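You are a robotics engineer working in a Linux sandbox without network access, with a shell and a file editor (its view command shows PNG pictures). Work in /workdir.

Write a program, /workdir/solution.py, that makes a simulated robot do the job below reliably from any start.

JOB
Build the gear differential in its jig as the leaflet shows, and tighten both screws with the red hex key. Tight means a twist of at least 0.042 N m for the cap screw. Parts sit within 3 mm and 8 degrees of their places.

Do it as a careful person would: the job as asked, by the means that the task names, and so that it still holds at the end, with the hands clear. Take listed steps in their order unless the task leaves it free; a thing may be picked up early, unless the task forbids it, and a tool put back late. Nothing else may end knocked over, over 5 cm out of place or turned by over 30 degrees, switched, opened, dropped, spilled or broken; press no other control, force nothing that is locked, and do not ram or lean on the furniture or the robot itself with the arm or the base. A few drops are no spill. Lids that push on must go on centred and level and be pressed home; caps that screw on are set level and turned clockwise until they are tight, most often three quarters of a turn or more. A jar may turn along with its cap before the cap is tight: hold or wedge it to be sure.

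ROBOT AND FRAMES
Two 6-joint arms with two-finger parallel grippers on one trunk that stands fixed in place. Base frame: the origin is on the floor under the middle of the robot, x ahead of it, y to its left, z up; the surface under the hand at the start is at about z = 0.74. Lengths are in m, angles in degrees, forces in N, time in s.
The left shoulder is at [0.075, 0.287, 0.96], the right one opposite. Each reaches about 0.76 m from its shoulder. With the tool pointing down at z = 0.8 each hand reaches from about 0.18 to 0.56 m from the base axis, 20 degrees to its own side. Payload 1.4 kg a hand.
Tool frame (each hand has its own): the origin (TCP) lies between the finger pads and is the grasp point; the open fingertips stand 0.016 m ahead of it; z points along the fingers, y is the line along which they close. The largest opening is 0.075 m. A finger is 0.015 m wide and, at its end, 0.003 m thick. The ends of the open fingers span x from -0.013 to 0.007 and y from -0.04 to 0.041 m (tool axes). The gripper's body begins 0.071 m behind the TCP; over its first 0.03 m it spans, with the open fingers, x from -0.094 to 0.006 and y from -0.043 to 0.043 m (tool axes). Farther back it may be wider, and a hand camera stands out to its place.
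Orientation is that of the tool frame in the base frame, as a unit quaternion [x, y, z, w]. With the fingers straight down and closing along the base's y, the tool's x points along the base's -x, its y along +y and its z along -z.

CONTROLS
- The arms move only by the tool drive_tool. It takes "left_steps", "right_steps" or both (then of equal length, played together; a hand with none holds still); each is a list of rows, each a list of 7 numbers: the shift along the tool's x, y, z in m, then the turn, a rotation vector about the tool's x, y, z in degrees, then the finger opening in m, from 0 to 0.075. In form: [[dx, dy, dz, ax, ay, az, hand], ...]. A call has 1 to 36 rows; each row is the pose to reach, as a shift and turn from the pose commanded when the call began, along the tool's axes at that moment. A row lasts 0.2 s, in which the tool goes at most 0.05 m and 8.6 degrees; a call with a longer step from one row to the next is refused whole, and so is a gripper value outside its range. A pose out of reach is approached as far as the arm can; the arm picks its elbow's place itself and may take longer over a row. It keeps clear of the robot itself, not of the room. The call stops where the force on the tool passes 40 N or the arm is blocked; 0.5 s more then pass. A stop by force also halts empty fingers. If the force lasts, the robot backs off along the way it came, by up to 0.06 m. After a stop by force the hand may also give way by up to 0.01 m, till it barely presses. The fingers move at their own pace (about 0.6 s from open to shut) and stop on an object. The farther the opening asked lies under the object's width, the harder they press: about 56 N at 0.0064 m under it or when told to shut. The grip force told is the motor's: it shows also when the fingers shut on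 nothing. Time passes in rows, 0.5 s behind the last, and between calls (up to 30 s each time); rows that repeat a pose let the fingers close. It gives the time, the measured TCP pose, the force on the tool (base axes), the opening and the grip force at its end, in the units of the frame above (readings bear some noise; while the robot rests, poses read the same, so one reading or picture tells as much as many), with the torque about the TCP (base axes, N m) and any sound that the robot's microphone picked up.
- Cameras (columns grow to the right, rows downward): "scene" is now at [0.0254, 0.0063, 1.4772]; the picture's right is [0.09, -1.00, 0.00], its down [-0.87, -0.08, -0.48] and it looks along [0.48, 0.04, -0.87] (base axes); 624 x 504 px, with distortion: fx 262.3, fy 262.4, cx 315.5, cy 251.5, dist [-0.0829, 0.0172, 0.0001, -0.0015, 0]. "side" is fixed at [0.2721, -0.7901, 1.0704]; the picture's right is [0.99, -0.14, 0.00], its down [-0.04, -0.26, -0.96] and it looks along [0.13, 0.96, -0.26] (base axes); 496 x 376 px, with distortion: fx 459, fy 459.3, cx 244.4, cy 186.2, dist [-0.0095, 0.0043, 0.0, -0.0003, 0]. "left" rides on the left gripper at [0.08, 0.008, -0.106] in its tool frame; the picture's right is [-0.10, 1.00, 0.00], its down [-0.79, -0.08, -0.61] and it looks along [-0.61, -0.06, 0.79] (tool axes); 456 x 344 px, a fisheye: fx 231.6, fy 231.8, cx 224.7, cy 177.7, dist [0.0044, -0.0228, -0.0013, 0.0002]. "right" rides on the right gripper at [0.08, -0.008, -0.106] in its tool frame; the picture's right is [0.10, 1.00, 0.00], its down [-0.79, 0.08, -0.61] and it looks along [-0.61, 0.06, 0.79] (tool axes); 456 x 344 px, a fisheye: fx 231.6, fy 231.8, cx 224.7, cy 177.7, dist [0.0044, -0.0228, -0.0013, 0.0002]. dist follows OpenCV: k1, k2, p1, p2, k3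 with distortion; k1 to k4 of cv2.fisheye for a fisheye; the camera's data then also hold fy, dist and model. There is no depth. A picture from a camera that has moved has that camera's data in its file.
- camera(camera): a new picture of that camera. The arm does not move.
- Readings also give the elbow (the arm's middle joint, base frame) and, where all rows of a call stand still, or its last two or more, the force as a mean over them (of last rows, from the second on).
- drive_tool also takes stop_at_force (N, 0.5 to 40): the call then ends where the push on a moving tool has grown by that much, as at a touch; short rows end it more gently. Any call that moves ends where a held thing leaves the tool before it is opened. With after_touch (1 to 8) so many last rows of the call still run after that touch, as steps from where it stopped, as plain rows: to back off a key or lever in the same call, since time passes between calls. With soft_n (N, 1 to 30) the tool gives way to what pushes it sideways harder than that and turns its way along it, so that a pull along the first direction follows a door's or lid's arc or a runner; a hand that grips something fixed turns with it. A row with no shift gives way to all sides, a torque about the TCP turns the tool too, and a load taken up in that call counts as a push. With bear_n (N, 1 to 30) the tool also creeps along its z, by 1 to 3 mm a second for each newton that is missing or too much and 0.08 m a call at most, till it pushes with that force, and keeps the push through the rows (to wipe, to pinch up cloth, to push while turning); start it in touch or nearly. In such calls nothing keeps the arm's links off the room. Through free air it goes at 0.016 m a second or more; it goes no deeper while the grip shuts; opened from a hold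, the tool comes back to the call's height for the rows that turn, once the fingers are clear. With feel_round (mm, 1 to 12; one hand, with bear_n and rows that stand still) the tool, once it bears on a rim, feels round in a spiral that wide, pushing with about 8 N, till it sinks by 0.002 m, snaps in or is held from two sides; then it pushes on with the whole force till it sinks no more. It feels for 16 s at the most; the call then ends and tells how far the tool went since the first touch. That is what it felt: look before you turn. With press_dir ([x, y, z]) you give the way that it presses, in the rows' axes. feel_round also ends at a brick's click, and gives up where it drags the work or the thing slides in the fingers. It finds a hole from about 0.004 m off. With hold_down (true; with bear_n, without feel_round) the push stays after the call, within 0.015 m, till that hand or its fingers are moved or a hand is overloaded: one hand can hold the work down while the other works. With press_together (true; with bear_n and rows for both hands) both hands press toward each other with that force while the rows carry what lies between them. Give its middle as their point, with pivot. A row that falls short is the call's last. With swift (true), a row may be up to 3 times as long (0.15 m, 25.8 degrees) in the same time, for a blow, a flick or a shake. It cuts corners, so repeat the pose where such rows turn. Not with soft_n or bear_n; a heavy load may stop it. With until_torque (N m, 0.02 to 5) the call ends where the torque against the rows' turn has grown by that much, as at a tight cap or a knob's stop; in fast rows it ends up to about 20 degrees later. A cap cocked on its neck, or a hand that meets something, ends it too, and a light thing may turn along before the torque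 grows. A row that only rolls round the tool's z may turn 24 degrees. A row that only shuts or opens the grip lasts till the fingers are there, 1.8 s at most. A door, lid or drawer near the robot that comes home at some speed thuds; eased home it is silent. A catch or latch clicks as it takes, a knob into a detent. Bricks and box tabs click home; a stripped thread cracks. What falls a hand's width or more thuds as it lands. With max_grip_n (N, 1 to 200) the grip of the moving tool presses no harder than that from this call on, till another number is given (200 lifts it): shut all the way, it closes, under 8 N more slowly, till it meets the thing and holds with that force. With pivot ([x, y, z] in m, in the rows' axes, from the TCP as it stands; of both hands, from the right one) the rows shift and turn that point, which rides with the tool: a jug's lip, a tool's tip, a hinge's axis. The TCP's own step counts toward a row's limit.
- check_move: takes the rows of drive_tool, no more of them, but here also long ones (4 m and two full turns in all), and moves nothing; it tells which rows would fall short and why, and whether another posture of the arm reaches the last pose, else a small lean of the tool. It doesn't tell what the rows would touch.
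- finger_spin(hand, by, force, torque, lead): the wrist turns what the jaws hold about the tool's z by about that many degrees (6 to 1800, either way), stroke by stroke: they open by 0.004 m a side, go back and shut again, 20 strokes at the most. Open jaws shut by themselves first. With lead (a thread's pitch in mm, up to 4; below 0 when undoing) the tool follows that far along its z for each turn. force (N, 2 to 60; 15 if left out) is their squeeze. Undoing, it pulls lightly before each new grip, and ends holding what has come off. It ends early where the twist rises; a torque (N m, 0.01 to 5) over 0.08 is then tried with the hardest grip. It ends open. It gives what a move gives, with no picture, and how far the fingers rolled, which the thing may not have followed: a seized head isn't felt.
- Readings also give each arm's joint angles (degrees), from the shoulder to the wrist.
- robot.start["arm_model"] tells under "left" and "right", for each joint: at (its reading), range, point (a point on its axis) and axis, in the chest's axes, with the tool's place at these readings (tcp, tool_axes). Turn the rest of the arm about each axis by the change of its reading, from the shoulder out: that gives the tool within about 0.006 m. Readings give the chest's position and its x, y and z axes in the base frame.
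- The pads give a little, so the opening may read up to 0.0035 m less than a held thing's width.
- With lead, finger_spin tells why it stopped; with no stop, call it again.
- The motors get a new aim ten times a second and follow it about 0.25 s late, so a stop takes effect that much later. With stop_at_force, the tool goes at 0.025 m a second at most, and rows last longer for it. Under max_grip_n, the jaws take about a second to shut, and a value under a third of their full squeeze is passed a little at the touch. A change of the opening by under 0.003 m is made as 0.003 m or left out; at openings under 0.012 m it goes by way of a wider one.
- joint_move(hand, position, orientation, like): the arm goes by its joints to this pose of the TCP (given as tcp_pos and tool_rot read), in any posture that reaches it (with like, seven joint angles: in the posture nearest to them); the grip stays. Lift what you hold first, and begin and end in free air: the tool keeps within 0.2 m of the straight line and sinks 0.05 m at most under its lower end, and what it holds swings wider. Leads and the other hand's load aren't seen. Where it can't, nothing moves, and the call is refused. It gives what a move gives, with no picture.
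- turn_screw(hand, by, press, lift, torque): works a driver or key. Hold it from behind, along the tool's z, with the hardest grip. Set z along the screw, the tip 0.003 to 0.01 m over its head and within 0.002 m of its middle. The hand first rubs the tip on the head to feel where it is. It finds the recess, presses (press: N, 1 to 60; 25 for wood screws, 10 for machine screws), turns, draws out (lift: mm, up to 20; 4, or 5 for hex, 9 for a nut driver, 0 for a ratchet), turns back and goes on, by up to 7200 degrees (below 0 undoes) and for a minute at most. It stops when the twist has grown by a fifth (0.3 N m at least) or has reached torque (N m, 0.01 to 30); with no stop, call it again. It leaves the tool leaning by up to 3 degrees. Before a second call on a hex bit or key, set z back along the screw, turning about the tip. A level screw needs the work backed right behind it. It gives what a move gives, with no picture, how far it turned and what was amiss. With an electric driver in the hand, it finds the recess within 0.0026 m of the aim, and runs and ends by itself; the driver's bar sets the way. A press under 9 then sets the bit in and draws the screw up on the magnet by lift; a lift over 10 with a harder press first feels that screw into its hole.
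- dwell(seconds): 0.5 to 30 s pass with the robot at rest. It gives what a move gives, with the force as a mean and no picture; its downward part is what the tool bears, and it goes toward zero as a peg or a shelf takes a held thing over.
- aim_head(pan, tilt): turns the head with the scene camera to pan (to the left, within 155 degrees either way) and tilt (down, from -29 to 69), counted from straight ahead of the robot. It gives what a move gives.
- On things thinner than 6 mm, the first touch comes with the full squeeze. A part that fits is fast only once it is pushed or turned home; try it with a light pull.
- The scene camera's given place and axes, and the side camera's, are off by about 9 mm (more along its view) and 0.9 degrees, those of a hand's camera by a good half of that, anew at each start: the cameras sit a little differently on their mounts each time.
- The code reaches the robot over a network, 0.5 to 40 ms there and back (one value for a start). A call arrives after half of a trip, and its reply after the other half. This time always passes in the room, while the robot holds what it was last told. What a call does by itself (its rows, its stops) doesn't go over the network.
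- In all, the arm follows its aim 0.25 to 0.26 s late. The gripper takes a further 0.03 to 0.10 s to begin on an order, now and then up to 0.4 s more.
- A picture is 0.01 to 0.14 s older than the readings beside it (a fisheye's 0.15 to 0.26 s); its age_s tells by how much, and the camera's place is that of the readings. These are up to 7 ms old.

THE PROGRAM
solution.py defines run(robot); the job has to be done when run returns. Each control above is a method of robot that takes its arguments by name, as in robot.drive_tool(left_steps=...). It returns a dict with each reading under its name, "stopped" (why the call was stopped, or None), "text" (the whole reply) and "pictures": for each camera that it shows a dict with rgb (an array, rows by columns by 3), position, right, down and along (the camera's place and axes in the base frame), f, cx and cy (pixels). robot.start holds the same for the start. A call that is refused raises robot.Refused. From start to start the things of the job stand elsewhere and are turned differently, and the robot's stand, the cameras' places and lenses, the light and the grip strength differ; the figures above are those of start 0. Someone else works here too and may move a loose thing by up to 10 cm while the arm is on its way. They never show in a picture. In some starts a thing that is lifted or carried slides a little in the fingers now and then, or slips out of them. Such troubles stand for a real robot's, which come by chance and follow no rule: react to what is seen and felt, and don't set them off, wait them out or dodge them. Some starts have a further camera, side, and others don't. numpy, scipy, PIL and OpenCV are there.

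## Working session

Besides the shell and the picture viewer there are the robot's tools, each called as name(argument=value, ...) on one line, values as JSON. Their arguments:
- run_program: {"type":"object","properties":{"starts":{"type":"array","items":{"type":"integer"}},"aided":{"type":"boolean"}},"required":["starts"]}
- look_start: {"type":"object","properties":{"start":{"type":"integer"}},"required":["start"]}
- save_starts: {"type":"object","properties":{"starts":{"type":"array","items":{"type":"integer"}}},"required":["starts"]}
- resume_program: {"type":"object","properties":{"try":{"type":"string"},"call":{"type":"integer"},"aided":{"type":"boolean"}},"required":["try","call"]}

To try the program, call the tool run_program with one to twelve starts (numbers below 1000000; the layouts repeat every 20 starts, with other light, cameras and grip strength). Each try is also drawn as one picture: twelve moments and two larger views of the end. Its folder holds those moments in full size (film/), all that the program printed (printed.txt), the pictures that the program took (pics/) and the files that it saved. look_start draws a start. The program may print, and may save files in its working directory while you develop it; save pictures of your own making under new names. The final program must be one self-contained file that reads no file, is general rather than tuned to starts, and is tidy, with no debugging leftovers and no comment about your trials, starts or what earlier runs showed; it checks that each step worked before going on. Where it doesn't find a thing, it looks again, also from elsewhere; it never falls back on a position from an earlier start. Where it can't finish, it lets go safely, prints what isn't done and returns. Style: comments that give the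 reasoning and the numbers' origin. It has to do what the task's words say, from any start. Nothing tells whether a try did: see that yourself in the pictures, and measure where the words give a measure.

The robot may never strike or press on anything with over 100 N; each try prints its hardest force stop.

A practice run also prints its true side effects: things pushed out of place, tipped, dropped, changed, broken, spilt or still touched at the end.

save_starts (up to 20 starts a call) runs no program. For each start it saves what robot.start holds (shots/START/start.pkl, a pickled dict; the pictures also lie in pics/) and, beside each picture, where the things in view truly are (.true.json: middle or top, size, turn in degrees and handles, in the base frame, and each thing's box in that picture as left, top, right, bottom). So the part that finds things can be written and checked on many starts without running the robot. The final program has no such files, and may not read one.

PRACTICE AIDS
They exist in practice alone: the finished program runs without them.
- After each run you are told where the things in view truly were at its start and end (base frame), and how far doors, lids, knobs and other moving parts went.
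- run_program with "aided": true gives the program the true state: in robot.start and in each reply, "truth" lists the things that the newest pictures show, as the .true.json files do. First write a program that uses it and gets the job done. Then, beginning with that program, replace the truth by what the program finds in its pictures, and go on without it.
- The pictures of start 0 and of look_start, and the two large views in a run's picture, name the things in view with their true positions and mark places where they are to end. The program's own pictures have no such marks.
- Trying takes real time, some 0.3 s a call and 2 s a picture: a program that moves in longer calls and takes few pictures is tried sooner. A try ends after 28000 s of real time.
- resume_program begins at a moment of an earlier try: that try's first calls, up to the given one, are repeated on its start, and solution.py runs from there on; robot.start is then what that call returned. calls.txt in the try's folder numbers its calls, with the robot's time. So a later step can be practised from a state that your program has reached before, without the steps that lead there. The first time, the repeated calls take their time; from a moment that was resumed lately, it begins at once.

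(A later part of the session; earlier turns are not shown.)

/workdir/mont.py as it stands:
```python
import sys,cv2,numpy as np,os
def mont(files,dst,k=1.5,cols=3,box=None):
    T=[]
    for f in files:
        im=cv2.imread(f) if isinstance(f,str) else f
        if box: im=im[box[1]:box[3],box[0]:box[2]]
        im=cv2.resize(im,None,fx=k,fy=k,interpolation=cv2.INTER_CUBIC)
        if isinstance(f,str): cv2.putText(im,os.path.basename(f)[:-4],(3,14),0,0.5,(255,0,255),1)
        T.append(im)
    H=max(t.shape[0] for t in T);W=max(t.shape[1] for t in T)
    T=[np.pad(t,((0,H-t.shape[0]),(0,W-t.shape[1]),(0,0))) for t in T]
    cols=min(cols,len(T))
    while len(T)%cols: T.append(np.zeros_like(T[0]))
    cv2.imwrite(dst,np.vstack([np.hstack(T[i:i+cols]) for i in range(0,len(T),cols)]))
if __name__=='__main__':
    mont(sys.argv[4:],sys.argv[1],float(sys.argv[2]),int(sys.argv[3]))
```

```bash
cd /workdir && cat src/dev.py aid.py && for f in exp13.py exp14.py t9.py t17.py t18.py ft.sh show.py pr.sh tr.py ds.py; do echo "#### $f"; cat $f; done
```

```text
import pickle as _pk, time as _tm, os as _os, io as _io
np.set_printoptions(precision=3,suppress=True,linewidth=170)
SC=np.array([1e3,1e3,1e3,57.3,57.3,57.3])
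_out=None
def print(*a,**k):
    global _out
    import builtins,sys
    if __name__=='lib' or __name__=='__main__' and 'robot_link' not in sys.argv[0]: return builtins.print(*a,**k)
    if _out is None: _out=open('out.txt','w')
    builtins.print(*a,file=_out,flush=True)
class Rec:
    """dev only: logs calls"""
    def __init__(s,robot):
        s.r=robot;s.start=robot.start;s.Refused=robot.Refused;s.f=open('log.pkl','wb');s.n=0;s.tag=None;s.truth={};s.t=0
        s.put('start',{},robot.start)
    def put(s,name,k,r):
        r=dict(r);s.t=r.get('t',s.t)
        if r.get('truth'): s.last_truth=r['truth']
        if r.get('pictures'): r['pictures']={c:{**p,'rgb':cv2.imencode('.png',p['rgb'])[1]} for c,p in r['pictures'].items()}
        _pk.dump((name,k,r,s.tag),s.f);s.f.flush()
    def __getattr__(s,name):
        def f(**k):
            try: r=getattr(s.r,name)(**k)
            except s.Refused as e:
                print('REFUSED',name,e);raise
            s.n+=1;s.put(name,k,r)
            if name in('finger_spin','turn_screw') or r.get('stopped') or 'bear_n' in k or 'sound' in r.get('text',''):
                print('  [%d %s] %s | %s'%(s.n,name,r.get('stopped'),' ; '.join(l for l in r['text'].split('\n') if not l.startswith(('left_','right_','chest','head pan','left joints','right joints')))[:500]))
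            return r
        return f
def load_log(d):
    L=[];f=open(d+'/log.pkl','rb')
    while True:
        try: e=_pk.load(f)
        except EOFError: break
        for p in (e[2].get('pictures') or {}).values(): p['rgb']=cv2.imdecode(p['rgb'],1)
        L.append(e)
    return L
def rpose(r,h): return frame(r[h+'_tcp_pos'],Rotation.from_quat(r[h+'_tool_rot']).as_matrix())
def down(p,yaw=0,pitch=0,side=0): return frame(p,rz(yaw*RAD)@rx(side*RAD)@ry((180-pitch)*RAD))
class _P(_pk.Pickler):
    def persistent_id(s,o):
        if isinstance(o,type) and globals().get(o.__name__) is o and o.__module__ not in('builtins',) and not o.__module__.startswith(('scipy','numpy')): return 'c:'+o.__name__
        if isinstance(o,Rec): return 'robot'
        if isinstance(o,Shape):
            for k,v in SHAPES.items():
                if v is o: return 's:'+k
    def reducer_override(s,o):
        if type(o).__name__ in globals() and globals()[type(o).__name__] is type(o) and hasattr(o,'__dict__') and not type(o).__module__.startswith(('scipy','numpy')):
            d=dict(o.__dict__)
            if 'cache' in d: d['cache']={}
            return (_blank_proxy,(type(o),),d)
        return NotImplemented
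import copyreg as _cr
_blank_proxy=object.__new__
def dev_dump(o,f): _P(open(f,'wb')).dump(o)
def dev_load(f,robot=None):
    class U(_pk.Unpickler):
        def persistent_load(s,p): return robot if p=='robot' else SHAPES[p[2:]] if p[0]=='s' else globals()[p[2:]]
    return U(open(f,'rb')).load()
_t0=_tm.time()
def dev_mark(cell,name):
    v=cell.views;cell.views=v[-12:];cell.ncalls=cell.robot.n
    dev_dump(cell,'cp_%s.pkl'%name.replace(' ','_'));cell.views=v
    print('=== CHECKPOINT',name,'call',cell.robot.n,'t',cell.robot.t,'real %.0f cpu %.0f'%(_tm.time()-_t0,_tm.process_time()))
def dev_resume(robot,run,name):
    c=dev_load('/workdir/runs/%s/cp_%s.pkl'%(run,name.replace(' ','_')),robot);robot.n=c.ncalls
    for h in c.hands:
        if h.band.ndim==1: h.band=np.array([h.band]*2);h.band[:,1]=[1.9*RAD,1.15*RAD]
        if not hasattr(h,'exact'): h.exact=h.aim is not None;h.aim=h.aim if h.exact else h.chain.fk(h.q)
    return c
def dev_look(cell,hand,view,seen,wanted):
    n=cell.robot.n;o=[]
    for k,v in seen.items():
        if k.endswith('#') or v is None: continue
        f=seen[k+'#'];o.append('%s %.2f'%(k,v)+(' %s v%.1f m%.0f'%((f[0]*SC).round(1),f[1],f[2]) if any(t.name==k for t in wanted) or f[2]>25 else ''))
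    print(' look',n,hand.name,'|'.join(o))
    _os.makedirs('v',exist_ok=True)
    dev_dump((view,[t.at(t.T.copy()) for t in cell.things.values()],[t.name for t in wanted],hand.tool()),'v/%04d.pkl'%n)
NAMES={'differential jig':['jig'],'gear board':['gear board'],'flange board':['flange board'],'differential case':['case'],'planet cross':['cross'],'sun gear':['lower sun','upper sun'],'gasket':['gasket'],'ring gear':['ring'],'hub bearing':['bearing'],'drive cup':['cup'],'cap screw':['first screw','second screw'],'red hex key':['key']}
def aided_init(c,truth):
    for t in truth:
        if 'leaflet' in t['name']:
            c.walls=[Thing('leaflet',Shape([box('white',0,270,425,198)],30),frame([*t['centre'][:2],TABLE],rz(t['yaw']*RAD)))]
        if t['name'] not in NAMES: continue
        ns=NAMES[t['name']];n=ns[t['tilt']>150] if 'sun' in t['name'] else [n for n in ns if n not in c.things][0]
        sh=SHAPES[KIND[n]]
        if n in MARKS:
            T=frame([*t['centre'][:2],TABLE],rz((t['yaw']+90)*RAD));cov=spread([1e-3]*3,1e-3) if n=='jig' else spread([2,2,.1],[.02,.02,1])
        else:
            T=frame(t['centre'],rz(t['yaw']*RAD)@rx(math.pi*(t['tilt']>150)))@frame(-sh.mid);tl=t['tilt']%180
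            cov=spread([1.5,1.5,.7],[tl+.5,tl+.5,2])
        c.world.put(Thing(n,sh,T),cov)
def tell(c,*names):
    c.robot.camera(camera='scene')
    for t in c.robot.last_truth:
        if any(n in t['name'] for n in names): print('   TRUTH',t['name'],np.array(t['centre'])*1e3,t['yaw'],t['tilt'],t['foot_top_z'])
def show(c,*names):
    for n in names:
        t=c.things[n];print('   EST',n,(t.centre()*1e3).round(1),'yaw %.1f'%(math.atan2(t.T[1,0],t.T[0,0])/RAD),'axis',(t.T[:3,2]/RAD).round(1)[:2])
def seats_of(T,n): return [T@frame(R=rz(2*math.pi*k/n)) for k in range(n)]
def warm(c):
    for h in c.hands: c.park(h)
    J=c.things['jig'].T[:3,3]
    for h,s in((c.left,1),(c.right,-1)):
        for p,roll,pitch,side,op in(([-.06,.16,.2],0,0,0,.075),([-.03,.07,.16],-40,10,0,.02),([-.05,.2,.14],50,0,-20,.02),([0,.12,.17],-80,0,0,.05)):
            h.jaws=op;T=pointing(J+np.array(p)*[1,s,1],roll*s,pitch,side*s)
            try: c.travel(h,T)
            except Trouble as e: print(e);continue
            c.look(h)
        c.park(h)
def peek(c,hand,thing,seat):
    """observer's opinion without changing the filter"""
    import copy
    if not getattr(c,'watching',0): return
    o=c.other(hand);c.look(o);v=c.views[-1];t=thing.at(thing.T.copy())
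    sc,_=fit_thing(t,[v],c.world.scene(o),spread(1.5,1.5))
    d=gap(t.T,thing.T)[:3];r=unit(thing.centre()-v.T[:3,3]);d-=r*(d@r)
    print('   peek %.2f'%sc,(d*1e3).round(1))
def goal_of(c,thing,seat): return lambda z: lifted(seat@inv(c.world.grips[thing.name][1]),z)
def at(c,hand,thing,seat,loose=None,tag='AT'):
    if loose: c.world.loosen(thing,spread(*loose))
    c.look(hand,thing);print('   '+tag,(gap(thing.T,seat)*SC).round(1),'F',hand.force,'open',hand.opening);peek(c,hand,thing,seat)
def hover(c,hand,thing,seat,up,allow=(.3,.3,1.5,1,1,.7),point=0,obs=True):
    goal=goal_of(c,thing,seat)
    c.travel(hand,goal(up+0.02));c.watching=False
    c.look(hand,thing);hand.slide(goal(up+.002),0.008)
    for i in range(2):
        c.look(hand,thing);hand.settle(goal(up),apply(seat,point*Z)+up*Z,np.array(allow)/SC)
    at(c,hand,thing,seat,tag='HOVER')
    return goal
def release(c,hand,thing,seat,opening,name,up=.04):
    hand.grip(opening);thing.T=seat.copy();c.world.put(thing,spread([.7,.7,2],2))
    hand.slide(lifted(hand.tool(),up),0.01);at(c,hand,thing,seat,tag='END');tell(c,name)
    if thing.name not in c.firm and thing.name in('case','ring'): c.firm.append(thing.name)
    dev_mark(c,thing.name)
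def refresh(c,name):
    """aid: puts a thing where the truth says if it has been moved"""
    for cam in('scene','left','right'):
        c.robot.camera(camera=cam)
        ts=[t for t in c.robot.last_truth if name in NAMES.get(t['name'],[])]
        old=c.things[name]
        if 'sun' in name: ts=[t for t in ts if (t['tilt']>150)==(old.T[2,2]<0)]
        if 'screw' in name: ts=[t for t in ts if t['centre'][2]<.79 and not any(norm(o.centre()-t['centre'])<.004 for o in c.things.values() if o is not old)]
        if not ts: continue
        t=min(ts,key=lambda t:norm(np.array(t['centre'])-old.centre()))
        if norm(np.array(t['centre'])-old.centre())>.004:
            print('MOVED',name,t);sh=old.shape;tl=t['tilt']%180
            old.T=frame(t['centre'],rz(t['yaw']*RAD)@rx(math.pi*(t['tilt']>150)))@frame(-sh.mid);c.world.put(old,spread([1.5,1.5,.7],[tl+.5,tl+.5,2]))
        return
def screws(robot,cam='right'):
    robot.camera(camera=cam);print('   TRUTH',[(t['name'],t['centre'],t['yaw'],t['tilt']) for t in robot.last_truth if 'screw' in t['name'] or 'key' in t['name'] or 'case' in t['name']])
def tipat(c,hand,key,seat,tag='',look=True):
    if look: c.look(hand,key)
    print('   TIP',tag,((key.T[:3,3]-seat[:3,3])*1e3).round(2),'rot',(gap(key.T,seat)[3:]/RAD).round(1),'F',hand.force,'roll %.0f'%(hand.q[5]/RAD))
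def about(T,point,a): return frame(point)@frame(R=rz(a*RAD))@frame(-point)@T
#### exp13.py
def run(robot):
    robot=Rec(robot);c=dev_resume(robot,'025_start1','stroke1');hand=c.right;key=c.things['key'];a0=c.a0;top=c.top.copy()+[0,0,-.005]
    ring=c.things['ring'];sc=c.things['first screw'];print(top,ring.T[:3,3]);sc.T=frame(top-.018*Z);c.world.put(sc,spread(.7,.3));c.world.loosen(ring,spread([.5,.5,.1],[.1,.1,1]))
    G=lambda:c.world.grips['key'][1];G0=G().copy()
    pose=lambda a,z:frame(top+z*Z,rz(a*RAD))@inv(G())
    arc=lambda a,b,z:[hand.joints_for(pose(t,z),1.5*RAD) for t in np.linspace(a,b,2+int(abs(a-b)/6))]
    print(c.behold(c.left,top,-90,55,.2,sc),c.left.q/RAD,c.views[-1].T[:3,3]-top)
    ray=unit(key.centre()-(hand.tool()@hand.eye())[:3,3]);cov=spread(.5,[1,1,.3]);cov[:3,:3]+=np.outer(ray,ray)*.0025**2;c.world.loosen(key,cov)
    b=0
    for a in(0,60,120,180,90,0):
        if a!=b: hand.glide(arc(a0-b,a0-a,.006),.04)
        b=a;c.look(hand);c.look(c.left,key,sc);print('G',(gap(inv(G0)@G(),np.eye(4))*SC).round(2),'tip',((key.T[:3,3]-top)*1e3).round(1),'screw',(apply(sc.T,.018*Z)-top)*1e3,'ring',ring.T[:3,3]*1e3);screws(robot,'left')
    c.top2=top;dev_mark(c,'calibrated')
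#### exp14.py
def run(robot):
    robot=Rec(robot);c=dev_resume(robot,'028_start1','calibrated');hand=c.right;key=c.things['key'];a0=c.a0;top=np.array([.3553,.0428,.8195])
    G=lambda:c.world.grips['key'][1];rng=np.random.default_rng(1)
    pose=lambda a,z:frame(top+z*Z,rz(a*RAD))@inv(G())
    arc=lambda a,b,z:[hand.joints_for(pose(t,z),1.5*RAD) for t in np.linspace(a,b,2+int(abs(a-b)/6))]
    def turn(a,b,z,F,hold=1):
        path=np.array(arc(a,b,z));cmd=[k+hand.lead(q,-F*Z,G()[:3,3]) for q,k in zip(path[1:],hand.led(path))]
        r=hand.play(cmd+cmd[-1:]*hold);lag=wrap(math.atan2(key.T[1,0],key.T[0,0])/RAD-b,360);d=(key.T[:3,3]-top)*1e3
        print('   %4d'%(a0-b),d.round(1),'lag %.2f dq %.2f'%(lag,(cmd[-1]-hand.q)[5]/RAD),'T',r['right_wrist_torque'][2],[l for l in r['text'].split('\n') if 'sound' in l or 'crack' in l or 'hear' in l]);return lag,d
    a=0;F=3;ins=0
    for n in range(8):
        J=hand.chain.jacobian(hand.q);v=np.cross(J[3:,1],top-hand.chain.links(hand.q)[1][1]);off=v/v[2]*.0015
        for i in range(2):
            c.look(hand);hand.settle(lifted(pose(a0-a,0),off),top+off,np.array((.25,.25,.7,1,1,4))/SC,5)
        q=hand.q.copy();dq=np.zeros(6);dq[1]=hand.band[1,1]+.0015/abs(v[2]);tip=G()[:3,3]
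        hand.play([q+dq+hand.lead(q,-1*Z,tip),q+dq+hand.lead(q,-F*Z,tip)]);d=(key.T[:3,3]-top)*1e3;print('down',d.round(1),hand.force)
        lag=0;marked=0;first=a
        while a<187 and lag<12:
            inside=d[2]<-1.6 and norm(d[:2])<2.2
            if not inside and (norm(d[:2])>1.8 and a>first): break
            step=(6 if lag<.5 else 2) if inside else 12
            lag,d=turn(a0-a,a0-a-step,-.001,F+2*inside,0 if not inside else 1);a+=step
            if d[2]<-1.6 and not marked: marked=1;ins+=1;c.a=a;c.top2=top;dev_mark(c,'in%d'%n)
        screws(robot,'scene')
        if lag>=12: break
        turn(a0-a,a0-a+2.5,-.001,0);a-=2.5
        hand.slide(pose(a0-a,.005),.004,False);print('up',((key.T[:3,3]-top)*1e3).round(1))
        if a>130: hand.glide(arc(a0-a,a0,.006),.04);a=0;print('back',((key.T[:3,3]-top)*1e3).round(1),hand.band/RAD)
        c.a=a;c.top2=top;dev_mark(c,'stroke%d'%n)
        if ins>=3: break
#### t9.py
from lib import *
from tr import truth
st=pickle.load(open('shots/1/start.pkl','rb'));A={h:Arm(st,h) for h in('left','right')}
done=set()
for s in range(20):
    T=truth(s);j=[t for t in T if 'jig' in t['name']];k=[t for t in T if 'key' in t['name']]
    if not j: print(s,'no jig');continue
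    j=j[0]['centre']
    out=[]
    for lean in(0,10,15,20,25,30,35,40,45):
        g=Hold(86,13.2,24,200).frame(0,lean);w=[]
        for dy in(-.0225,.0225):
            ok=[all(A['right'].joints_for(frame([j[0],j[1]+dy,z],rz(a*RAD))@g,4*RAD) is not None for z in(.815,.83)) for a in range(-180,540,5)]
            w.append(max([len(list(v))*5-5 for k_,v in itertools.groupby(ok) if k_]+[0]))
        out.append(min(w))
    print(s,j[:2],k and k[0]['centre'][:2],out)
#### t17.py
from ds import *
from lib import _tm
def setup(run):
    T,V,sc,L=dataset(run);v=View(sc);v.balance();table,marks,walls=furniture(v)
    th=dev_load(sorted(glob.glob(run+'/v/*.pkl'))[-1])[1];M=[t for t in th if t.name in MARKS]
    if len(M)<3:
        for n in MARKS:
            if n not in [t.name for t in M]:
                t=[t for t in T if n in t['name']][0];j=Thing(n,SHAPES[n],frame([*t['centre'][:2],TABLE],rz((t['yaw']+90)*RAD)));fit_thing(j,V,[],spread([2,2,.01],[.01,.01,1]),(3,2,2));M.append(j)
    M.sort(key=lambda t:MARKS.index(t.name))
    d=[t for t in M if t.name=='jig'][0].T[:3,3]-marks[0].T[:3,3];table=table+d[:2];walls[0].T[:3,3]+=d
    return T,V,M,walls,table
if __name__=='__main__':
    T,V,M,walls,table=setup(RUNS[int(sys.argv[1])]);ims=[]
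    for i in map(int,sys.argv[2:]):
        v=V[i];t0=_tm.time();c=Clues(v,M,walls,table);print(_tm.time()-t0)
        row=[v.rgb[:,:,::-1]]+[np.dstack([(128+127*c.evidence(LOOKS[k])).astype(np.uint8)]*3) for k in os.environ.get('K','sun cup screw').split()]
        ims+=[r[:240] for r in row]
    mont(ims,'view/a.png',1,4)
#### t18.py
from t17 import *
from lib import _tm
TN={'key':'red hex key','case':'differential case','gasket':'gasket','bearing':'hub bearing','ring':'ring gear','cross':'planet cross','sun':'sun gear','cup':'drive cup','screw':'cap screw'}
for k in map(int,sys.argv[1:]):
    run=RUNS[k];T,V,M,walls,table=setup(run);t0=_tm.time();F=Finder(V,M,walls,table);print('RUN',run[-2:],'%.1f'%(_tm.time()-t0));al=[]
    for kind in LOOKS:
        t0=_tm.time();n=1+(kind in('sun','screw'));got=F.find(kind,n);ts=[t for t in T if t['name']==TN[kind]];o=''
        for th,cov in got:
            t=min(ts,key=lambda t:norm(th.centre()-t['centre']),default=None);al.append(th)
            if t: o+=' | %s tilt %.0f/%d yaw %.0f'%(((th.centre()-t['centre'])*1e3).round(0),math.acos(th.T[2,2])/RAD,t['tilt'],wrap(math.atan2(th.T[1,0],th.T[0,0])/RAD-t['yaw'],360/max(1,FOLDS[kind][1]))*(FOLDS[kind][1]>0))
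            if not t or norm(th.centre()-t['centre'])>.005 or abs(math.acos(th.T[2,2])/RAD-t['tilt'])>8: o+=' BAD'
        print('RES',run[-2:],kind,o,'MISSING'*(len(got)<n),'%.1fs'%(_tm.time()-t0))
    dev_dump(al,'/tmp/found%d.pkl'%k)
#### ft.sh
export OMP_NUM_THREADS=1 OPENBLAS_NUM_THREADS=1; (python3 t18.py 0 1 2 3 4 > /tmp/f1.txt 2>&1 &  python3 t18.py 5 6 7 8 9 > /tmp/f2.txt 2>&1; wait); cat /tmp/f1.txt /tmp/f2.txt | grep -E "RES|Error|line" | grep -E "BAD|MISS|Error|line"
#### show.py
"""show.py run ids|all|a-b [-r radius_mm (0: whole picture)] [-n no overlay] [-s size] [-c cols] [-t thing]"""
from lib import *
import argparse
a=argparse.ArgumentParser();a.add_argument('run');a.add_argument('ids',nargs='*');a.add_argument('-r',type=float,default=45);a.add_argument('-n',action='store_true')
a.add_argument('-s',type=int,default=320);a.add_argument('-c',type=int,default=4);a.add_argument('-t');a.add_argument('-o',default='view/a.png');a.add_argument('-b',action='store_true');a.add_argument('-g',type=float,default=0.8);a.add_argument('-z',type=float,default=0);a=a.parse_args()
d=glob.glob('runs/%s*'%a.run)[0];have=sorted(int(os.path.basename(f)[:4]) for f in glob.glob(d+'/v/*.pkl'))
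ids=[]
for s in a.ids or ['0-99999']:
    lo,hi=(s.split('-')*2)[:2];ids+=[i for i in have if int(lo)<=i<=int(hi)]
ims=[]
for i in ids:
    v,th,wanted,tool=dev_load(d+'/v/%04d.pkl'%i);T={t.name:t for t in th}
    for plain in([True,False] if a.b else [a.n]):
        draw=[] if plain else th+v.own[:1]+[t for t in v.own if 'fingers' in t.name]
        if a.r==0: im=overlay(v,draw,k=a.s/320,box=(0,0,456,270),gamma=a.g)
        else:
            n=a.t or (wanted[0] if wanted else 'jig');im=crop(v,draw,(T[n].centre() if n in T else T['jig'].centre())+a.z*1e-3*Z,a.r*1e-3,a.s,gamma=a.g)
        cv2.putText(im,str(i),(3,14),0,0.5,(0,0,255),1);ims.append(im)
mont(ims,a.o,1,a.c);print(ids)
#### pr.sh
#!/bin/bash
# pr.sh [run] : printed.txt without landmark scores
R=$(ls -d /workdir/runs/$1* | tail -1); echo $R
sed -E 's/(jig|gear board|flange board) [0-9.]+(\||$)//g; s/  +/ /g' $R/out.txt | cut -c1-${W:-260}
#### tr.py
import json,glob,numpy as np,pickle
def truth(s):
    T=[]
    for c in ['scene','left','right','side']:
        try: d=json.load(open(f'shots/{s}/pics/000_{c}.true.json'))
        except: continue
        for t in d['things']:
            if not any(t['name']==u['name'] and t['centre']==u['centre'] for u in T): T.append(t)
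    return T
if __name__=='__main__':
  from collections import defaultdict
  D=defaultdict(list)
  for s in range(20):
    for t in truth(s): D[t['name']].append((s,t))
  for n,l in D.items():
    print('==',n, set(tuple(t['size']) for s,t in l))
    print('; '.join('%d:(%d,%d,%d) y%d t%d'%(s,*[round(1000*x) for x in t['centre']],t['yaw'],t['tilt']) for s,t in l))
  for s in range(20):
    d=pickle.load(open(f'shots/{s}/start.pkl','rb'))
    print(s,d['left_tcp_pos'],d['right_tcp_pos'],d['chest position'],d['head pan, tilt'],{c:(p['rgb'].shape[:2],p['f']) for c,p in d['pictures'].items()})
#### ds.py
from lib import *
from lib import _tm
def dataset(run):
    L=load_log(run);tr={}
    for e in L:
        for t in e[2].get('truth') or []:
            tr[(t['name'],tuple(np.round(np.array(t['centre'])/.004)))]=t
    T=[]
    for t in tr.values():
        if not any(o['name']==t['name'] and norm(np.array(o['centre'])-t['centre'])<.004 for o in T): T.append(t)
    V=[dev_load(f)[0] for f in sorted(glob.glob(run+'/v/*.pkl'))]
    sc=[e[2]['pictures']['scene'] for e in L if 'scene' in (e[2].get('pictures') or {})][-1]
    return T,V,sc,L
RUNS=[r for r in sorted(glob.glob('/workdir/runs/012_*')) if os.path.isdir(r+'/v')]
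if __name__=='__main__':
    kind,r=sys.argv[1],float(sys.argv[2])*MM;ims=[]
    for run in RUNS:
        T,V,sc,L=dataset(run)
        for t in T:
            if kind not in t['name']: continue
            p=np.array(t['centre']);print(run[-2:],{k:v for k,v in t.items() if k not in('name','box','handles')})
            vs=[v for v in V if v.usable(v.project(p)[None])[0] and trace(v.own,v.T[:3,3],unit(p-v.T[:3,3])[None])[2][0]<0]
            vs.sort(key=lambda v:norm(v.T[:3,3]-p))
            for v in vs[:int(sys.argv[3])]:
                im=crop(v,[],p,r,150,gamma=.85);cv2.putText(im,run[-2:]+' %d'%t['tilt'],(2,12),0,.4,(0,0,255));ims.append(im)
    mont(ims,'view/a.png',1,12)
```

```bash
cd /workdir && for f in exp7.py exp8.py exp9.py exp15.py; do echo "#### $f"; cat $f; done; ls; ls runs | tr '\n' ' '; ls runs/030 runs/029; ls start0/pics; df -h . | tail -1
```

```text
#### exp7.py
def run(robot):
    robot=Rec(robot);c=dev_resume(robot,'013_start1','upper sun');case=c.things['case']
    C=lambda z:case.T@frame([0,0,z*MM])
    c.park(c.left);refresh(c,'gasket')
    hand,seat=c.take('gasket',seats_of(C(38.3),4),[c.right]);thing=c.things['gasket']
    goal=hover(c,hand,thing,seat,.0057+.003);c.seat=seat;dev_mark(c,'gasket hover')
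    for z in(.005,.002):
        hand.slide(goal(z),0.003);at(c,hand,thing,seat,(1,2))
    release(c,hand,thing,seat,.066,'gasket')
    refresh(c,'ring')
    hand,seat=c.take('ring',seats_of(C(39.8),4),[c.right]);thing=c.things['ring']
    c.travel(hand,goal_of(c,thing,seat)(.06));c.look(hand,thing);hand.slide(goal_of(c,thing,seat)(.038));dev_mark(c,'ring high')
    goal=goal_of(c,thing,seat)
    for i in range(2):
        c.look(hand,thing);hand.settle(goal(.036),apply(seat,.036*Z),np.array((.3,.3,1.5,1,1,.7))/SC)
    at(c,hand,thing,seat,tag='HOVER');dev_mark(c,'ring hover')
    for z in(.028,.018,.008):
        hand.slide(goal(z),0.003);at(c,hand,thing,seat,(1,2))
    for i in range(2):
        c.look(hand,thing);hand.settle(goal(.007),apply(seat,.007*Z),np.array((.5,.5,1.5,1,1,.5))/SC,4)
    dev_mark(c,'ring low')
    for z in(.003,-.001):
        hand.slide(goal(z),0.003);at(c,hand,thing,seat,(1,2))
    release(c,hand,thing,seat,.03,'ring')
#### exp8.py
def run(robot):
    robot=Rec(robot);c=dev_resume(robot,'014_start1','ring');case=c.things['case']
    C=lambda z,x=0:case.T@frame([x,0,z*MM])
    ring=c.things['ring'];ring.T=C(39.8);c.world.put(ring,spread(.2,.2))
    for name,s in(('first screw',1),('second screw',-1)):
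        c.travel(c.right,pointing([.3,-.2,.9]));refresh(c,name)
        hand,seat=c.take(name,seats_of(C(33+5.3,s*PITCH),12),[c.right]);thing=c.things[name]
        dev_mark(c,name+' held')
        goal=hover(c,hand,thing,seat,.0087+.002);c.seat=seat;dev_mark(c,name+' hover')
        for z in(.006,.002,-.001):
            hand.slide(goal(z),0.003);at(c,hand,thing,seat,(1,2))
        release(c,hand,thing,seat,.014,'screw')
#### exp9.py
def run(robot):
    robot=Rec(robot);c=dev_resume(robot,'017_start1','felt');case=c.things['case']
    hand=c.right;thing=c.things['first screw'];seat=c.seat
    hand.grip(.012);T=hand.tool();c.world.put(thing,spread(1,1));screws(robot)
    hand.slide(lifted(T,.006),.004);hand.resync()
    hand.settle(lifted(T,.0025),T[:3,3],np.array((.5,.5,.5,2,2,2))/SC)
    for i in range(3):
        r=hand.call('finger_spin',hand='right',by=360,lead=.7,force=8);print(r['text'].split('\n')[-3:])
        print('   POS',(gap(hand.tool(),T)*SC).round(1),hand.q/RAD,hand.opening);screws(robot)
        dev_mark(c,'spun%d'%i)
#### exp15.py
def run(robot):
    robot=Rec(robot);c=dev_resume(robot,'029_start1','in3');hand=c.right;key=c.things['key'];a0=c.a0;top=c.top2+[.001,0,0]
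    G=lambda:c.world.grips['key'][1]
    pose=lambda a,z:frame(top+z*Z,rz(a*RAD))@inv(G())
    arc=lambda a,b,z:[hand.joints_for(pose(t,z),1.5*RAD) for t in np.linspace(a,b,2+int(abs(a-b)/6))]
    def turn(a,b,z,F,hold=1):
        path=np.array(arc(a,b,z));cmd=[k+hand.lead(q,-F*Z,G()[:3,3]) for q,k in zip(path[1:],hand.led(path))]
        r=hand.play(cmd+cmd[-1:]*hold);lag=wrap(math.atan2(key.T[1,0],key.T[0,0])/RAD-b,360);d=(key.T[:3,3]-top)*1e3
        tt=r['right_wrist_torque'][2]+np.cross(hand.tool()[:3,3]-key.T[:3,3],r['right_ft_force'])[2]
        print('   %4d'%(a0-b),d.round(1),'lag %.2f dq %.2f'%(lag,(cmd[-1]-hand.q)[5]/RAD),'T',r['right_wrist_torque'][2],'tip %.2f'%tt,r['right_ft_force'],hand.opening,[l for l in r['text'].split('\n') if 'sound' in l or 'crack' in l or 'hear' in l]);return lag,d
    a=c.a
    for n in range(30):
        lag,d=turn(a0-a,a0-a-4,-.002,5,2);a+=4
        if n%4==3: screws(robot,'scene')
        if lag>8: break
__pycache__
aid.py
build.sh
ds.py
exp1.py
exp10.py
exp11.py
exp12.py
exp13.py
exp14.py
exp15.py
exp2.py
exp3.py
exp4.py
exp5.py
exp6.py
exp7.py
exp8.py
exp9.py
ft.sh
geo.json
geo3.pkl
geofit.py
lib.py
mont.py
old
pics
pr.sh
runs
sel.py
shots
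show.py
solution.py
src
start0
t1.py
t10.py
t11.py
t12.py
t13.py
t14.py
t15.py
t16.py
t17.py
t18.py
t19.py
t2.py
t20.py
t21.py
t22.py
t3.py
t4.py
t5.py
t6.py
t7.py
t8.py
t9.py
tr.py
up.py
view
002_start4 003_start0 004_start0 005_start7 006_start10 006_start7 007_start7 008_start7 009_start1 010_start1 011_start1 012_start22 012_start23 012_start24 012_start26 012_start27 012_start29 012_start31 012_start32 012_start33 012_start35 012_start37 012_start38 013_start1 014_start1 015_start1 016_start1 017_start1 018_start1 019_start1 020_start1 021_start1 022_start1 023_start1 024_start1 025_start1 026_start1 027_start1 028_start1 029_start1 030_start1 000_left.json
000_left.png
000_right.json
000_right.png
000_scene.json
000_scene.png
000_side.json
000_side.png
/dev/vda        252G  3.1G   79G   4% /ls: cannot access 'runs/030': No such file or directory
ls: cannot access 'runs/029': No such file or directory
```

View /workdir/start0/pics/000_scene.png

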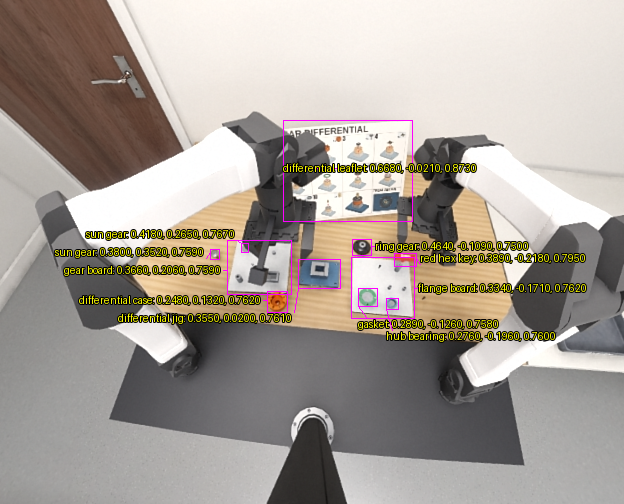

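```bash
cd /workdir && cat exp5.py exp6.py | head -50; cat lib.py; cat runs/030_start1/printed.txt | tail -30; ls runs/030_start1 | head -30; grep -n "plan\|HOVER\|END\|gripped\|in hand" runs/013_start1/out.txt runs/014_start1/out.txt | cut -c1-200
```

```text
def run(robot):
    robot=Rec(robot);c=dev_resume(robot,'010_start1','case');c.firm.append('case')
    case=c.things['case'];case.T=c.things['jig'].T@frame([0,0,.0285],rz(90*RAD));c.world.put(case,spread([.2,.2,.4],[.1,.1,.5]));c.look(c.left)
    C=lambda z:case.T@frame([0,0,z*MM])
    c.travel(c.left,pointing([.33,.33,.95]));refresh(c,'upper sun');refresh(c,'lower sun')
    hand,seat=c.take('lower sun',seats_of(lifted(C(-10.3),.024),24),[c.left]);thing=c.things['lower sun'];seat=lifted(seat,-.024)
    goal=hover(c,hand,thing,seat,.0298+.003);c.seat=seat;dev_mark(c,'sun hover')
    for z in(.028,.025):
        hand.slide(goal(z),0.003);at(c,hand,thing,seat,(1,2))
    release(c,hand,thing,seat,.036,'sun')
    refresh(c,'cross');refresh(c,'upper sun')
    hand,seat=c.take('cross',seats_of(lifted(C(31.5),.007)@frame(R=rz(45*RAD)),4),[c.left]);thing=c.things['cross'];seat=lifted(seat,-.007)
    goal=hover(c,hand,thing,seat,.0088+.003);c.seat=seat;dev_mark(c,'cross hover')
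    for z in(.006,):
        hand.slide(goal(z),0.003);at(c,hand,thing,seat,(1,2))
    release(c,hand,thing,seat,.036,'cross')
    refresh(c,'upper sun')
    hand,seat=c.take('upper sun',seats_of(C(73.3)@frame(R=rx(math.pi)),24),[c.left]);thing=c.things['upper sun']
    goal=hover(c,hand,thing,seat,.006,point=.038);c.seat=seat;dev_mark(c,'upper hover')
    for z in(.001,):
        hand.slide(goal(z),0.003);at(c,hand,thing,seat,(1,2))
    release(c,hand,thing,seat,.02,'sun')
def run(robot):
    robot=Rec(robot);c=Handler(robot)
    for h in c.hands: c.park(h)
    robot.aim_head(pan=0,tilt=60);robot.dwell(seconds=.5);robot.camera(camera='scene')
    tr=robot.last_truth;aided_init(c,[t for t in tr if 'board' in t['name'] or 'jig' in t['name'] or 'leaflet' in t['name']])
    for h,b,s in((c.left,'gear board',1),(c.right,'flange board',-1)):
        B=c.things[b].T[:3,3]
        for dx,dy,bear,slope,d in((0,-.07,-10,15,.27),(.09,-.05,-45,25,.23),(-.09,-.05,-80,15,.23),(-.08,.12,20,5,.23),(.09,.12,50,25,.23)):
            r=c.behold(h,B+[dx,dy*s,0.008],bear*s,slope,d);print(r,h.q/RAD)
        c.park(h)
    dev_mark(c,'survey')
import glob,os,sys,pickle
for _f in sorted(glob.glob('/workdir/src/[a-z]_*.py'))+['/workdir/src/dev.py']: exec(compile(open(_f).read(),_f,'exec'))
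from mont import mont
def overlay(v,things,others=(),k=2,box=None,gamma=1):
    im=v.rgb[:,:,::-1].copy()
    if gamma!=1: im=((im/255.)**gamma*255).astype(np.uint8)
    x0,y0,x1,y1=box if box is not None else (0,0,im.shape[1],im.shape[0])
    M=np.array([[k,0,-k*x0+(k-1)/2],[0,k,-k*y0+(k-1)/2]],float)
    im=cv2.warpAffine(im,M,(int((x1-x0)*k),int((y1-y0)*k)),flags=cv2.INTER_CUBIC)
    for t in things:
        e=Edges(v,t,list(others)+list(things),most=3000)
        for p,n in zip(e.px@M[:,:2].T+M[:,2],e.n):
            d=np.array([n[1],-n[0]])*0.8
            cv2.line(im,tuple(np.int32((p-d)*16)),tuple(np.int32((p+d)*16)),(255,0,255),1,cv2.LINE_AA,4)
    return im
def around(v,p,r):
    c=v.project(np.array(p,float));w=r/norm(p-v.T[:3,3])*v.f[0];return (c[0]-w,c[1]-w,c[0]+w,c[1]+w)
def crop(v,things,p,r,size=300,others=(),gamma=1):
    b=around(v,p,r);return cv2.resize(overlay(v,things,others,size/(b[2]-b[0]),b,gamma),(size,size))
calls.txt
film
film.png
log.pkl
out.txt
pics
printed.txt
solution.py
runs/013_start1/out.txt:2:plan lower sun left -1.07 [ 16.  33. 110.  36.   2.   3.] [-44.  45.  77.  57.   2.   1.] 0.044
runs/013_start1/out.txt:10:gripped 0.0 [-0.4  0.3  0.5 -0.  -0.1  0.1]
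runs/013_start1/out.txt:12:in hand 0.0 [-0.3 -0.4  0.5 -0.1  0.   0.1]
runs/013_start1/out.txt:19:   HOVER [ 0.1  0.  32.2  0.2  0.   0.4] F [-0.4  0.8  0.3] open 0.0
runs/013_start1/out.txt:26:   END [0. 0. 0. 0. 0. 0.] F [ 0.9 -0.3 -0.5] open 0.036
runs/013_start1/out.txt:30:plan cross left -1.65 [-23.  55.  72.  51.   2.  13.] [-44.  45.  77.  56.   2.   1.] 0.043800000000000006
runs/013_start1/out.txt:38:gripped 0.0266 [ 0.7 -0.5  1.   0.1 -0.3  0. ]
runs/013_start1/out.txt:40:in hand 0.0266 [-0.7  0.1  1.7  0.4  2.4 -0.1]
runs/013_start1/out.txt:47:   HOVER [ 0.5  0.5 10.2  0.3  0.2  0.3] F [ 0.8 -0.8 -0.3] open 0.0266
runs/013_start1/out.txt:52:   END [-0.6 -0.3  0.3 -0.8 -0.8  0.7] F [ 0.7  0.4 -0.5] open 0.0356
runs/013_start1/out.txt:53:   TRUTH planet cross [354.  19. 800.] 45.0 0 [0.793, 0.807]
runs/013_start1/out.txt:55:plan upper sun left -0.02 [ -2.  38. 100.  41.   2.  -2.] [-44.  44.  76.  59.   2.   1.] 0.024
runs/013_start1/out.txt:63:gripped 0.0065 [-0.2 -0.   0.2 -0.1 -0.1  0. ]
runs/013_start1/out.txt:65:in hand 0.0065 [-0.6  0.3  0.7  0.6  0.3  0. ]
runs/013_start1/out.txt:72:   HOVER [-0.2 -0.4  6.4 -0.1  0.2  0.3] F [-0.1  0.4  0.1] open 0.0065
runs/013_start1/out.txt:77:   END [-0.6 -0.3 -0.8  0.5 -0.1  0. ] F [-0.9  0.7 -0.4] open 0.0194
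runs/014_start1/out.txt:1:plan gasket right -1.66 [ 35.  28. 122.  30.  -3. -14.] [46. 53. 65. 63. -3.  3.] 0.07020000000000001
runs/014_start1/out.txt:9:gripped 0.0536 [-0.2 -0.1  0.4 -0.1 -0.1 -0.1]
runs/014_start1/out.txt:11:in hand 0.0536 [-0.6  0.1  0.6 -0.   0.3 -0.7]
runs/014_start1/out.txt:18:   HOVER [ 0.1  0.   9.3 -0.3 -0.6 -0.1] F [ 0.6  0.4 -0.5] open 0.0536
runs/014_start1/out.txt:25:   END [-0.2  0.8 -0.4 -0.5  0.8  0.2] F [-1.  -1.2 -2. ] open 0.0655
runs/014_start1/out.txt:28:plan ring right -0.72 [21. 58. 68. 55. -3. 10.] [42. 48. 69. 63. -3. 44.] 0.0354
runs/014_start1/out.txt:36:gripped 0.0191 [-1.  -0.2  0.5 -0.  -0.   0.1]
runs/014_start1/out.txt:38:in hand 0.0191 [-1.2 -0.   0.8 -0.1  0.4  0.3]
runs/014_start1/out.txt:46:   HOVER [ 0.3 -0.1 35.1 -0.1 -0.   0.4] F [ 0.2 -0.4  0.5] open 0.0191
runs/014_start1/out.txt:64:   END [-0.6 -0.1 -0.7 -0.4  3.8  0.4] F [-0.4  0.  -1.1] open 0.0299
```

```bash
cd /workdir && W=150 ./pr.sh 029 | grep -v "look\|settle" | head -120; W=150 ./pr.sh 030 | head -30; W=200 ./pr.sh 028 | grep -v TRUTH | head -30
```

```text
/workdir/runs/029_start1
down [-0. 0.4 -1.8] [-1.1 -0.4 1.6]
 6 [ 0.2 0.8 -2.2] lag -0.34 dq 0.55 T 0.03 []
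=== CHECKPOINT in0 call 704 t 1083.8 real 69 cpu 1
 12 [ 1.4 -0.2 -2. ] lag -0.30 dq 0.59 T 0.05 []
 18 [ 1.6 -0.7 -2. ] lag 0.17 dq 1.13 T 0.0 []
 24 [ 1.5 -0.6 -2. ] lag -0.04 dq 0.85 T 0.05 []
 30 [ 1.8 -0.8 -2.1] lag -0.20 dq 0.65 T 0.01 []
 36 [ 1.9 -1. -2.2] lag 0.06 dq 0.92 T 0.07 []
 42 [ 1.9 -1.1 -2.2] lag 0.11 dq 0.93 T 0.01 []
 48 [ 1.9 -1.1 -2.1] lag 0.15 dq 0.92 T 0.01 []
 54 [ 1.9 -1.4 -2.1] lag 0.19 dq 0.97 T 0.06 []
 TRUTH [('differential case', [0.355, 0.02, 0.791], 90.0, 0), ('cap screw', [0.355, 0.042, 0.811], -64.0, 0), ('cap screw', [0.293, -0.259, 0.757], -1
 51 [-0.3 0.6 -1.6] lag 0.27 dq -0.76 T -0.01 []
up [ 1.7 -0.1 5.1]
=== CHECKPOINT stroke0 call 715 t 1095.9 real 122 cpu 1
down [-0.4 -0.5 -0.8] [-0.1 -0.4 5.4]
 63 [ 0.9 -1.5 0.4] lag 0.85 dq 1.84 T 0.02 []
 75 [ 0.8 -1.4 0.5] lag 0.81 dq 1.71 T 0.04 []
 87 [ 0.6 -1.7 0.5] lag 0.82 dq 1.69 T 0.06 []
 99 [ 0.6 -1.8 0.5] lag 0.80 dq 1.62 T 0.06 []
 TRUTH [('differential case', [0.355, 0.02, 0.791], 90.0, 0), ('cap screw', [0.355, 0.042, 0.81], -105.0, 0), ('cap screw', [0.293, -0.259, 0.757], -1
 97 [0.2 2.1 1.3] lag 0.49 dq -0.44 T -0.05 []
up [0.6 0.2 4.4]
=== CHECKPOINT stroke1 call 735 t 1116.2 real 146 cpu 2
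down [ 0.3 -0.9 -2.8] [-0.1 -1.5 2.8]
 103 [ 1. -1.7 -2.4] lag 0.03 dq 0.89 T 0.04 []
=== CHECKPOINT in2 call 749 t 1131.2 real 161 cpu 3
 109 [ 1. -1.6 -2.6] lag -0.14 dq 0.68 T 0.04 []
 115 [ 0.8 -1.6 -3. ] lag 0.08 dq 0.88 T 0.0 []
 121 [ 0.8 -1.6 -3.3] lag 0.34 dq 1.12 T 0.02 []
 127 [ 0.9 -1.9 -3.2] lag 0.09 dq 0.89 T 0.03 []
 133 [ 1. -1.5 -3.2] lag 0.32 dq 1.10 T 0.07 []
 139 [ 0.6 -1.6 -3.3] lag 0.10 dq 0.84 T 0.04 []
 145 [ 0.3 -1.3 -3.4] lag 0.06 dq 0.74 T 0.06 []
 151 [ 0.6 -1.5 -3.2] lag 0.32 dq 1.07 T 0.02 []
 157 [ 0.1 -1.3 -3.5] lag 0.47 dq 1.16 T 0.07 []
 163 [ 0.6 -1.9 -3.5] lag 0.49 dq 1.28 T 0.06 []
 169 [ 0.6 -1.4 -3.5] lag 0.26 dq 0.95 T 0.11 []
 175 [ 0.2 -1. -3.4] lag 0.41 dq 1.04 T 0.12 []
 181 [ 0.2 -1.2 -3.5] lag 0.29 dq 0.95 T 0.12 []
 187 [ 0.1 -1.6 -3.6] lag 0.84 dq 1.58 T 0.19 []
 TRUTH [('differential case', [0.355, 0.02, 0.791], 88.0, 0), ('cap screw', [0.356, 0.042, 0.81], -179.0, 0), ('cap screw', [0.293, -0.259, 0.757], -1
 184 [ 1.6 -0.7 -1.3] lag 0.07 dq -0.63 T 0.0 []
up [ 0.7 -2.7 -0.4]
back [ 1.9 -1.4 7.2] [[0.462 1.9 0.46 0.583 0.746 0.778]
 [0.462 1.023 0.811 0.33 0.746 0.823]]
=== CHECKPOINT stroke2 call 767 t 1157.5 real 207 cpu 3
down [ 0.4 0.5 -2.6] [-1.2 -1.4 1.6]
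 6 [ 1.6 0.6 -2.3] lag 0.77 dq 1.58 T 0.1 []
=== CHECKPOINT in3 call 777 t 1167.9 real 219 cpu 4
 8 [ 2. 0.4 -2.4] lag 0.76 dq 1.60 T 0.15 []
 10 [ 2.1 0.2 -2.2] lag 0.91 dq 1.74 T 0.16 []
 12 [ 2.3 -0.1 -2.1] lag 1.07 dq 1.89 T 0.22 []
 TRUTH [('differential case', [0.355, 0.02, 0.791], 88.0, 0), ('cap screw', [0.356, 0.042, 0.81], 177.0, 0), ('cap screw', [0.293, -0.259, 0.757], -13
 9 [ 0.8 0.4 -2.7] lag 0.57 dq -0.24 T 0.02 []
up [ 0.9 -0.6 -1.3]
=== CHECKPOINT stroke3 call 783 t 1173.7 real 230 cpu 4
/workdir/runs/030_start1
 10 [ 1.6 -0.3 -2.4] lag 0.70 dq 1.46 T 0.13 tip 0.12 [2.4, 3.2, 5.5] 0.013 []
 14 [ 1.7 -0.5 -2.4] lag 1.07 dq 1.84 T 0.17 tip 0.16 [1.5, 2.1, 4.2] 0.013 []
 18 [ 1.5 -0.6 -2.5] lag 1.30 dq 2.14 T 0.21 tip 0.21 [1.0, 1.1, 1.4] 0.013 []
 22 [ 1.6 -0.5 -2.3] lag 1.22 dq 2.02 T 0.23 tip 0.22 [2.6, 2.3, 4.4] 0.013 []
 TRUTH [('differential case', [0.355, 0.02, 0.791], 88.0, 0), ('cap screw', [0.356, 0.042, 0.81], 167.0, 0), ('cap screw', [0.293, -0.259, 0.757], -13
 26 [ 1.6 -0.5 -2.3] lag 1.30 dq 2.09 T 0.21 tip 0.20 [1.7, 2.0, 4.5] 0.013 []
 30 [ 1.7 -0.6 -2.5] lag 1.14 dq 1.95 T 0.24 tip 0.23 [2.0, 2.4, 5.1] 0.013 []
 34 [ 1.6 -0.7 -2.4] lag 1.50 dq 2.30 T 0.27 tip 0.26 [2.6, 2.3, 4.4] 0.013 []
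 38 [ 1.8 -0.9 -2.4] lag 1.51 dq 2.34 T 0.28 tip 0.28 [0.9, 1.9, 3.1] 0.013 []
 TRUTH [('differential case', [0.355, 0.02, 0.791], 88.0, 1), ('cap screw', [0.356, 0.043, 0.81], 152.0, 1), ('cap screw', [0.293, -0.259, 0.757], -13
 42 [ 1.7 -0.7 -2.4] lag 1.53 dq 2.33 T 0.3 tip 0.30 [1.6, 2.5, 3.9] 0.013 []
 46 [ 2. -0.6 -2.3] lag 1.72 dq 2.53 T 0.35 tip 0.34 [2.4, 3.4, 3.6] 0.013 []
 50 [ 2. -0.8 -2.3] lag 1.71 dq 2.51 T 0.33 tip 0.33 [1.4, 1.9, 4.2] 0.013 []
 54 [ 2. -0.7 -2.2] lag 2.01 dq 2.77 T 0.3 tip 0.30 [1.6, 1.9, 4.6] 0.013 []
 TRUTH [('differential case', [0.355, 0.02, 0.791], 88.0, 1), ('cap screw', [0.356, 0.043, 0.81], 137.0, 1), ('cap screw', [0.293, -0.259, 0.757], -13
 58 [ 2. -1.1 -2.2] lag 1.74 dq 2.52 T 0.34 tip 0.34 [1.9, 1.9, 4.8] 0.013 []
 62 [ 2. -1.1 -2.2] lag 1.99 dq 2.74 T 0.4 tip 0.39 [2.4, 2.7, 3.9] 0.013 []
 66 [ 2.1 -1.5 -2.1] lag 2.08 dq 2.84 T 0.38 tip 0.38 [2.1, 3.3, 4.5] 0.013 []
 70 [ 2.1 -1.6 -2.3] lag 2.20 dq 2.94 T 0.37 tip 0.37 [1.7, 2.0, 4.0] 0.013 []
 TRUTH [('differential case', [0.355, 0.02, 0.791], 88.0, 0), ('cap screw', [0.356, 0.043, 0.81], 122.0, 0), ('cap screw', [0.293, -0.259, 0.757], -13
 74 [ 2. -1.5 -2.1] lag 2.31 dq 3.02 T 0.49 tip 0.49 [1.7, 1.5, 5.2] 0.013 []
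 78 [ 2. -1.5 -2.2] lag 2.40 dq 3.09 T 0.43 tip 0.43 [1.4, 0.8, 1.4] 0.013 []
 82 [ 2. -1.7 -2. ] lag 2.38 dq 3.06 T 0.44 tip 0.43 [3.4, 2.2, 3.4] 0.013 []
 86 [ 2. -1.9 -2.1] lag 2.73 dq 3.41 T 0.48 tip 0.48 [0.8, 1.5, 3.2] 0.013 []
 TRUTH [('differential case', [0.355, 0.02, 0.791], 88.0, 0), ('cap screw', [0.356, 0.042, 0.81], 107.0, 0), ('cap screw', [0.293, -0.259, 0.757], -13
 90 [ 2. -1.9 -2.2] lag 2.68 dq 3.35 T 0.46 tip 0.46 [3.0, 2.2, 3.8] 0.013 []
 94 [ 1.8 -2. -2.3] lag 2.34 dq 3.00 T 0.46 tip 0.46 [0.7, 1.0, 0.2] 0.013 []
 98 [ 2. -2.1 -2.2] lag 2.76 dq 3.44 T 0.45 tip 0.45 [0.5, 2.0, 3.0] 0.013 []
 102 [ 1.9 -2.2 -2.3] lag 2.74 dq 3.39 T 0.48 tip 0.48 [1.6, 1.5, 4.7] 0.013 []
/workdir/runs/028_start1
[0.355 0.042 0.819] [0.355 0.02 0.807]
None [ 28.785 -1.797 106.099 74.9 0.81 28.097] [-0.078 0.074 0.16 ]
 look 668 right ring 0.67
 look 669 left key 0.64 [ 1.1 -1.2 1.4 0.1 -0.2 -0.1] v1.5 m1|first screw 0.20 [-0.4 1.3 0.9 -0.1 0.2 0. ] v0.6 m0
G [ 1.35 0.07 1.49 0.1 -0.07 -0.04] tip [ 2.2 -2.5 11.4] screw [0. 0. 0.] ring [355.778 20.866 807.165]
 look 672 right ring 0.63|case 0.17
 look 673 left key 0.58 [ 0.3 -1.7 -0.4 -0.2 -0.2 0.4] v0.7 m1|first screw 0.22 [ 0.7 -1.2 -0.9 -0.1 0.1 0. ] v0.6 m0
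G [ 1.81 0.02 1.76 0.24 -0.19 0.14] tip [-1. -3.7 -3.1] screw [0. 0. 0.] ring [355.686 20.942 807.155]
 look 676 right ring 0.63|case 0.57
 look 677 left key 0.85 [ 1.1 -1.6 -1.1 0.2 -0.4 0.1] v0.6 m1|first screw 0.14 [-0.5 1.2 0.9 -0. 0.1 0. ] v0.6 m0
G [ 1.38 -0.01 1.75 0.19 0.12 0.16] tip [-2.5 0.4 3.3] screw [0. 0. 0.] ring [355.622 20.916 807.13 ]
 look 680 right ring 0.59
 look 681 left key 0.81 [ 0.6 -0.6 -0.3 -0.3 0.4 -0.2] v0.6 m1|first screw 0.23 [-0.5 0.8 0.6 0.1 -0. -0. ] v0.6 m0
G [1.43 0.07 1.89 0.39 0.05 0.1 ] tip [-1.6 -1.3 7.6] screw [0. 0. 0.] ring [355.561 20.833 807.135]
 look 684 right ring 0.57|case 0.26
 look 685 left key 0.83 [ 0.7 -2.5 -1. 0.3 -0.6 0.1] v0.5 m2|first screw 0.38 [-1. 2.7 1.9 -0.1 0.3 0. ] v0.6 m0
G [1.38 0.16 2.03 0.56 0.26 0.12] tip [ 0.4 -3.7 -0.1] screw [0. 0. 0.] ring [355.495 20.767 807.111]
 look 688 right ring 0.69|case 0.32
 look 689 left key 0.69 [ 0.4 -0.7 -0.4 0.1 -0.4 -0.1] v0.5 m0|first screw 0.30 [-0.7 1.6 1.1 -0. -0. 0. ] v0.6 m0
G [1.51 0.28 2.1 0.68 0.17 0.08] tip [ 2.6 -0.2 7.3] screw [0. 0. 0.] ring [355.546 20.824 807.085]
=== CHECKPOINT calibrated call 690 t 1067.7 real 51 cpu 5
```

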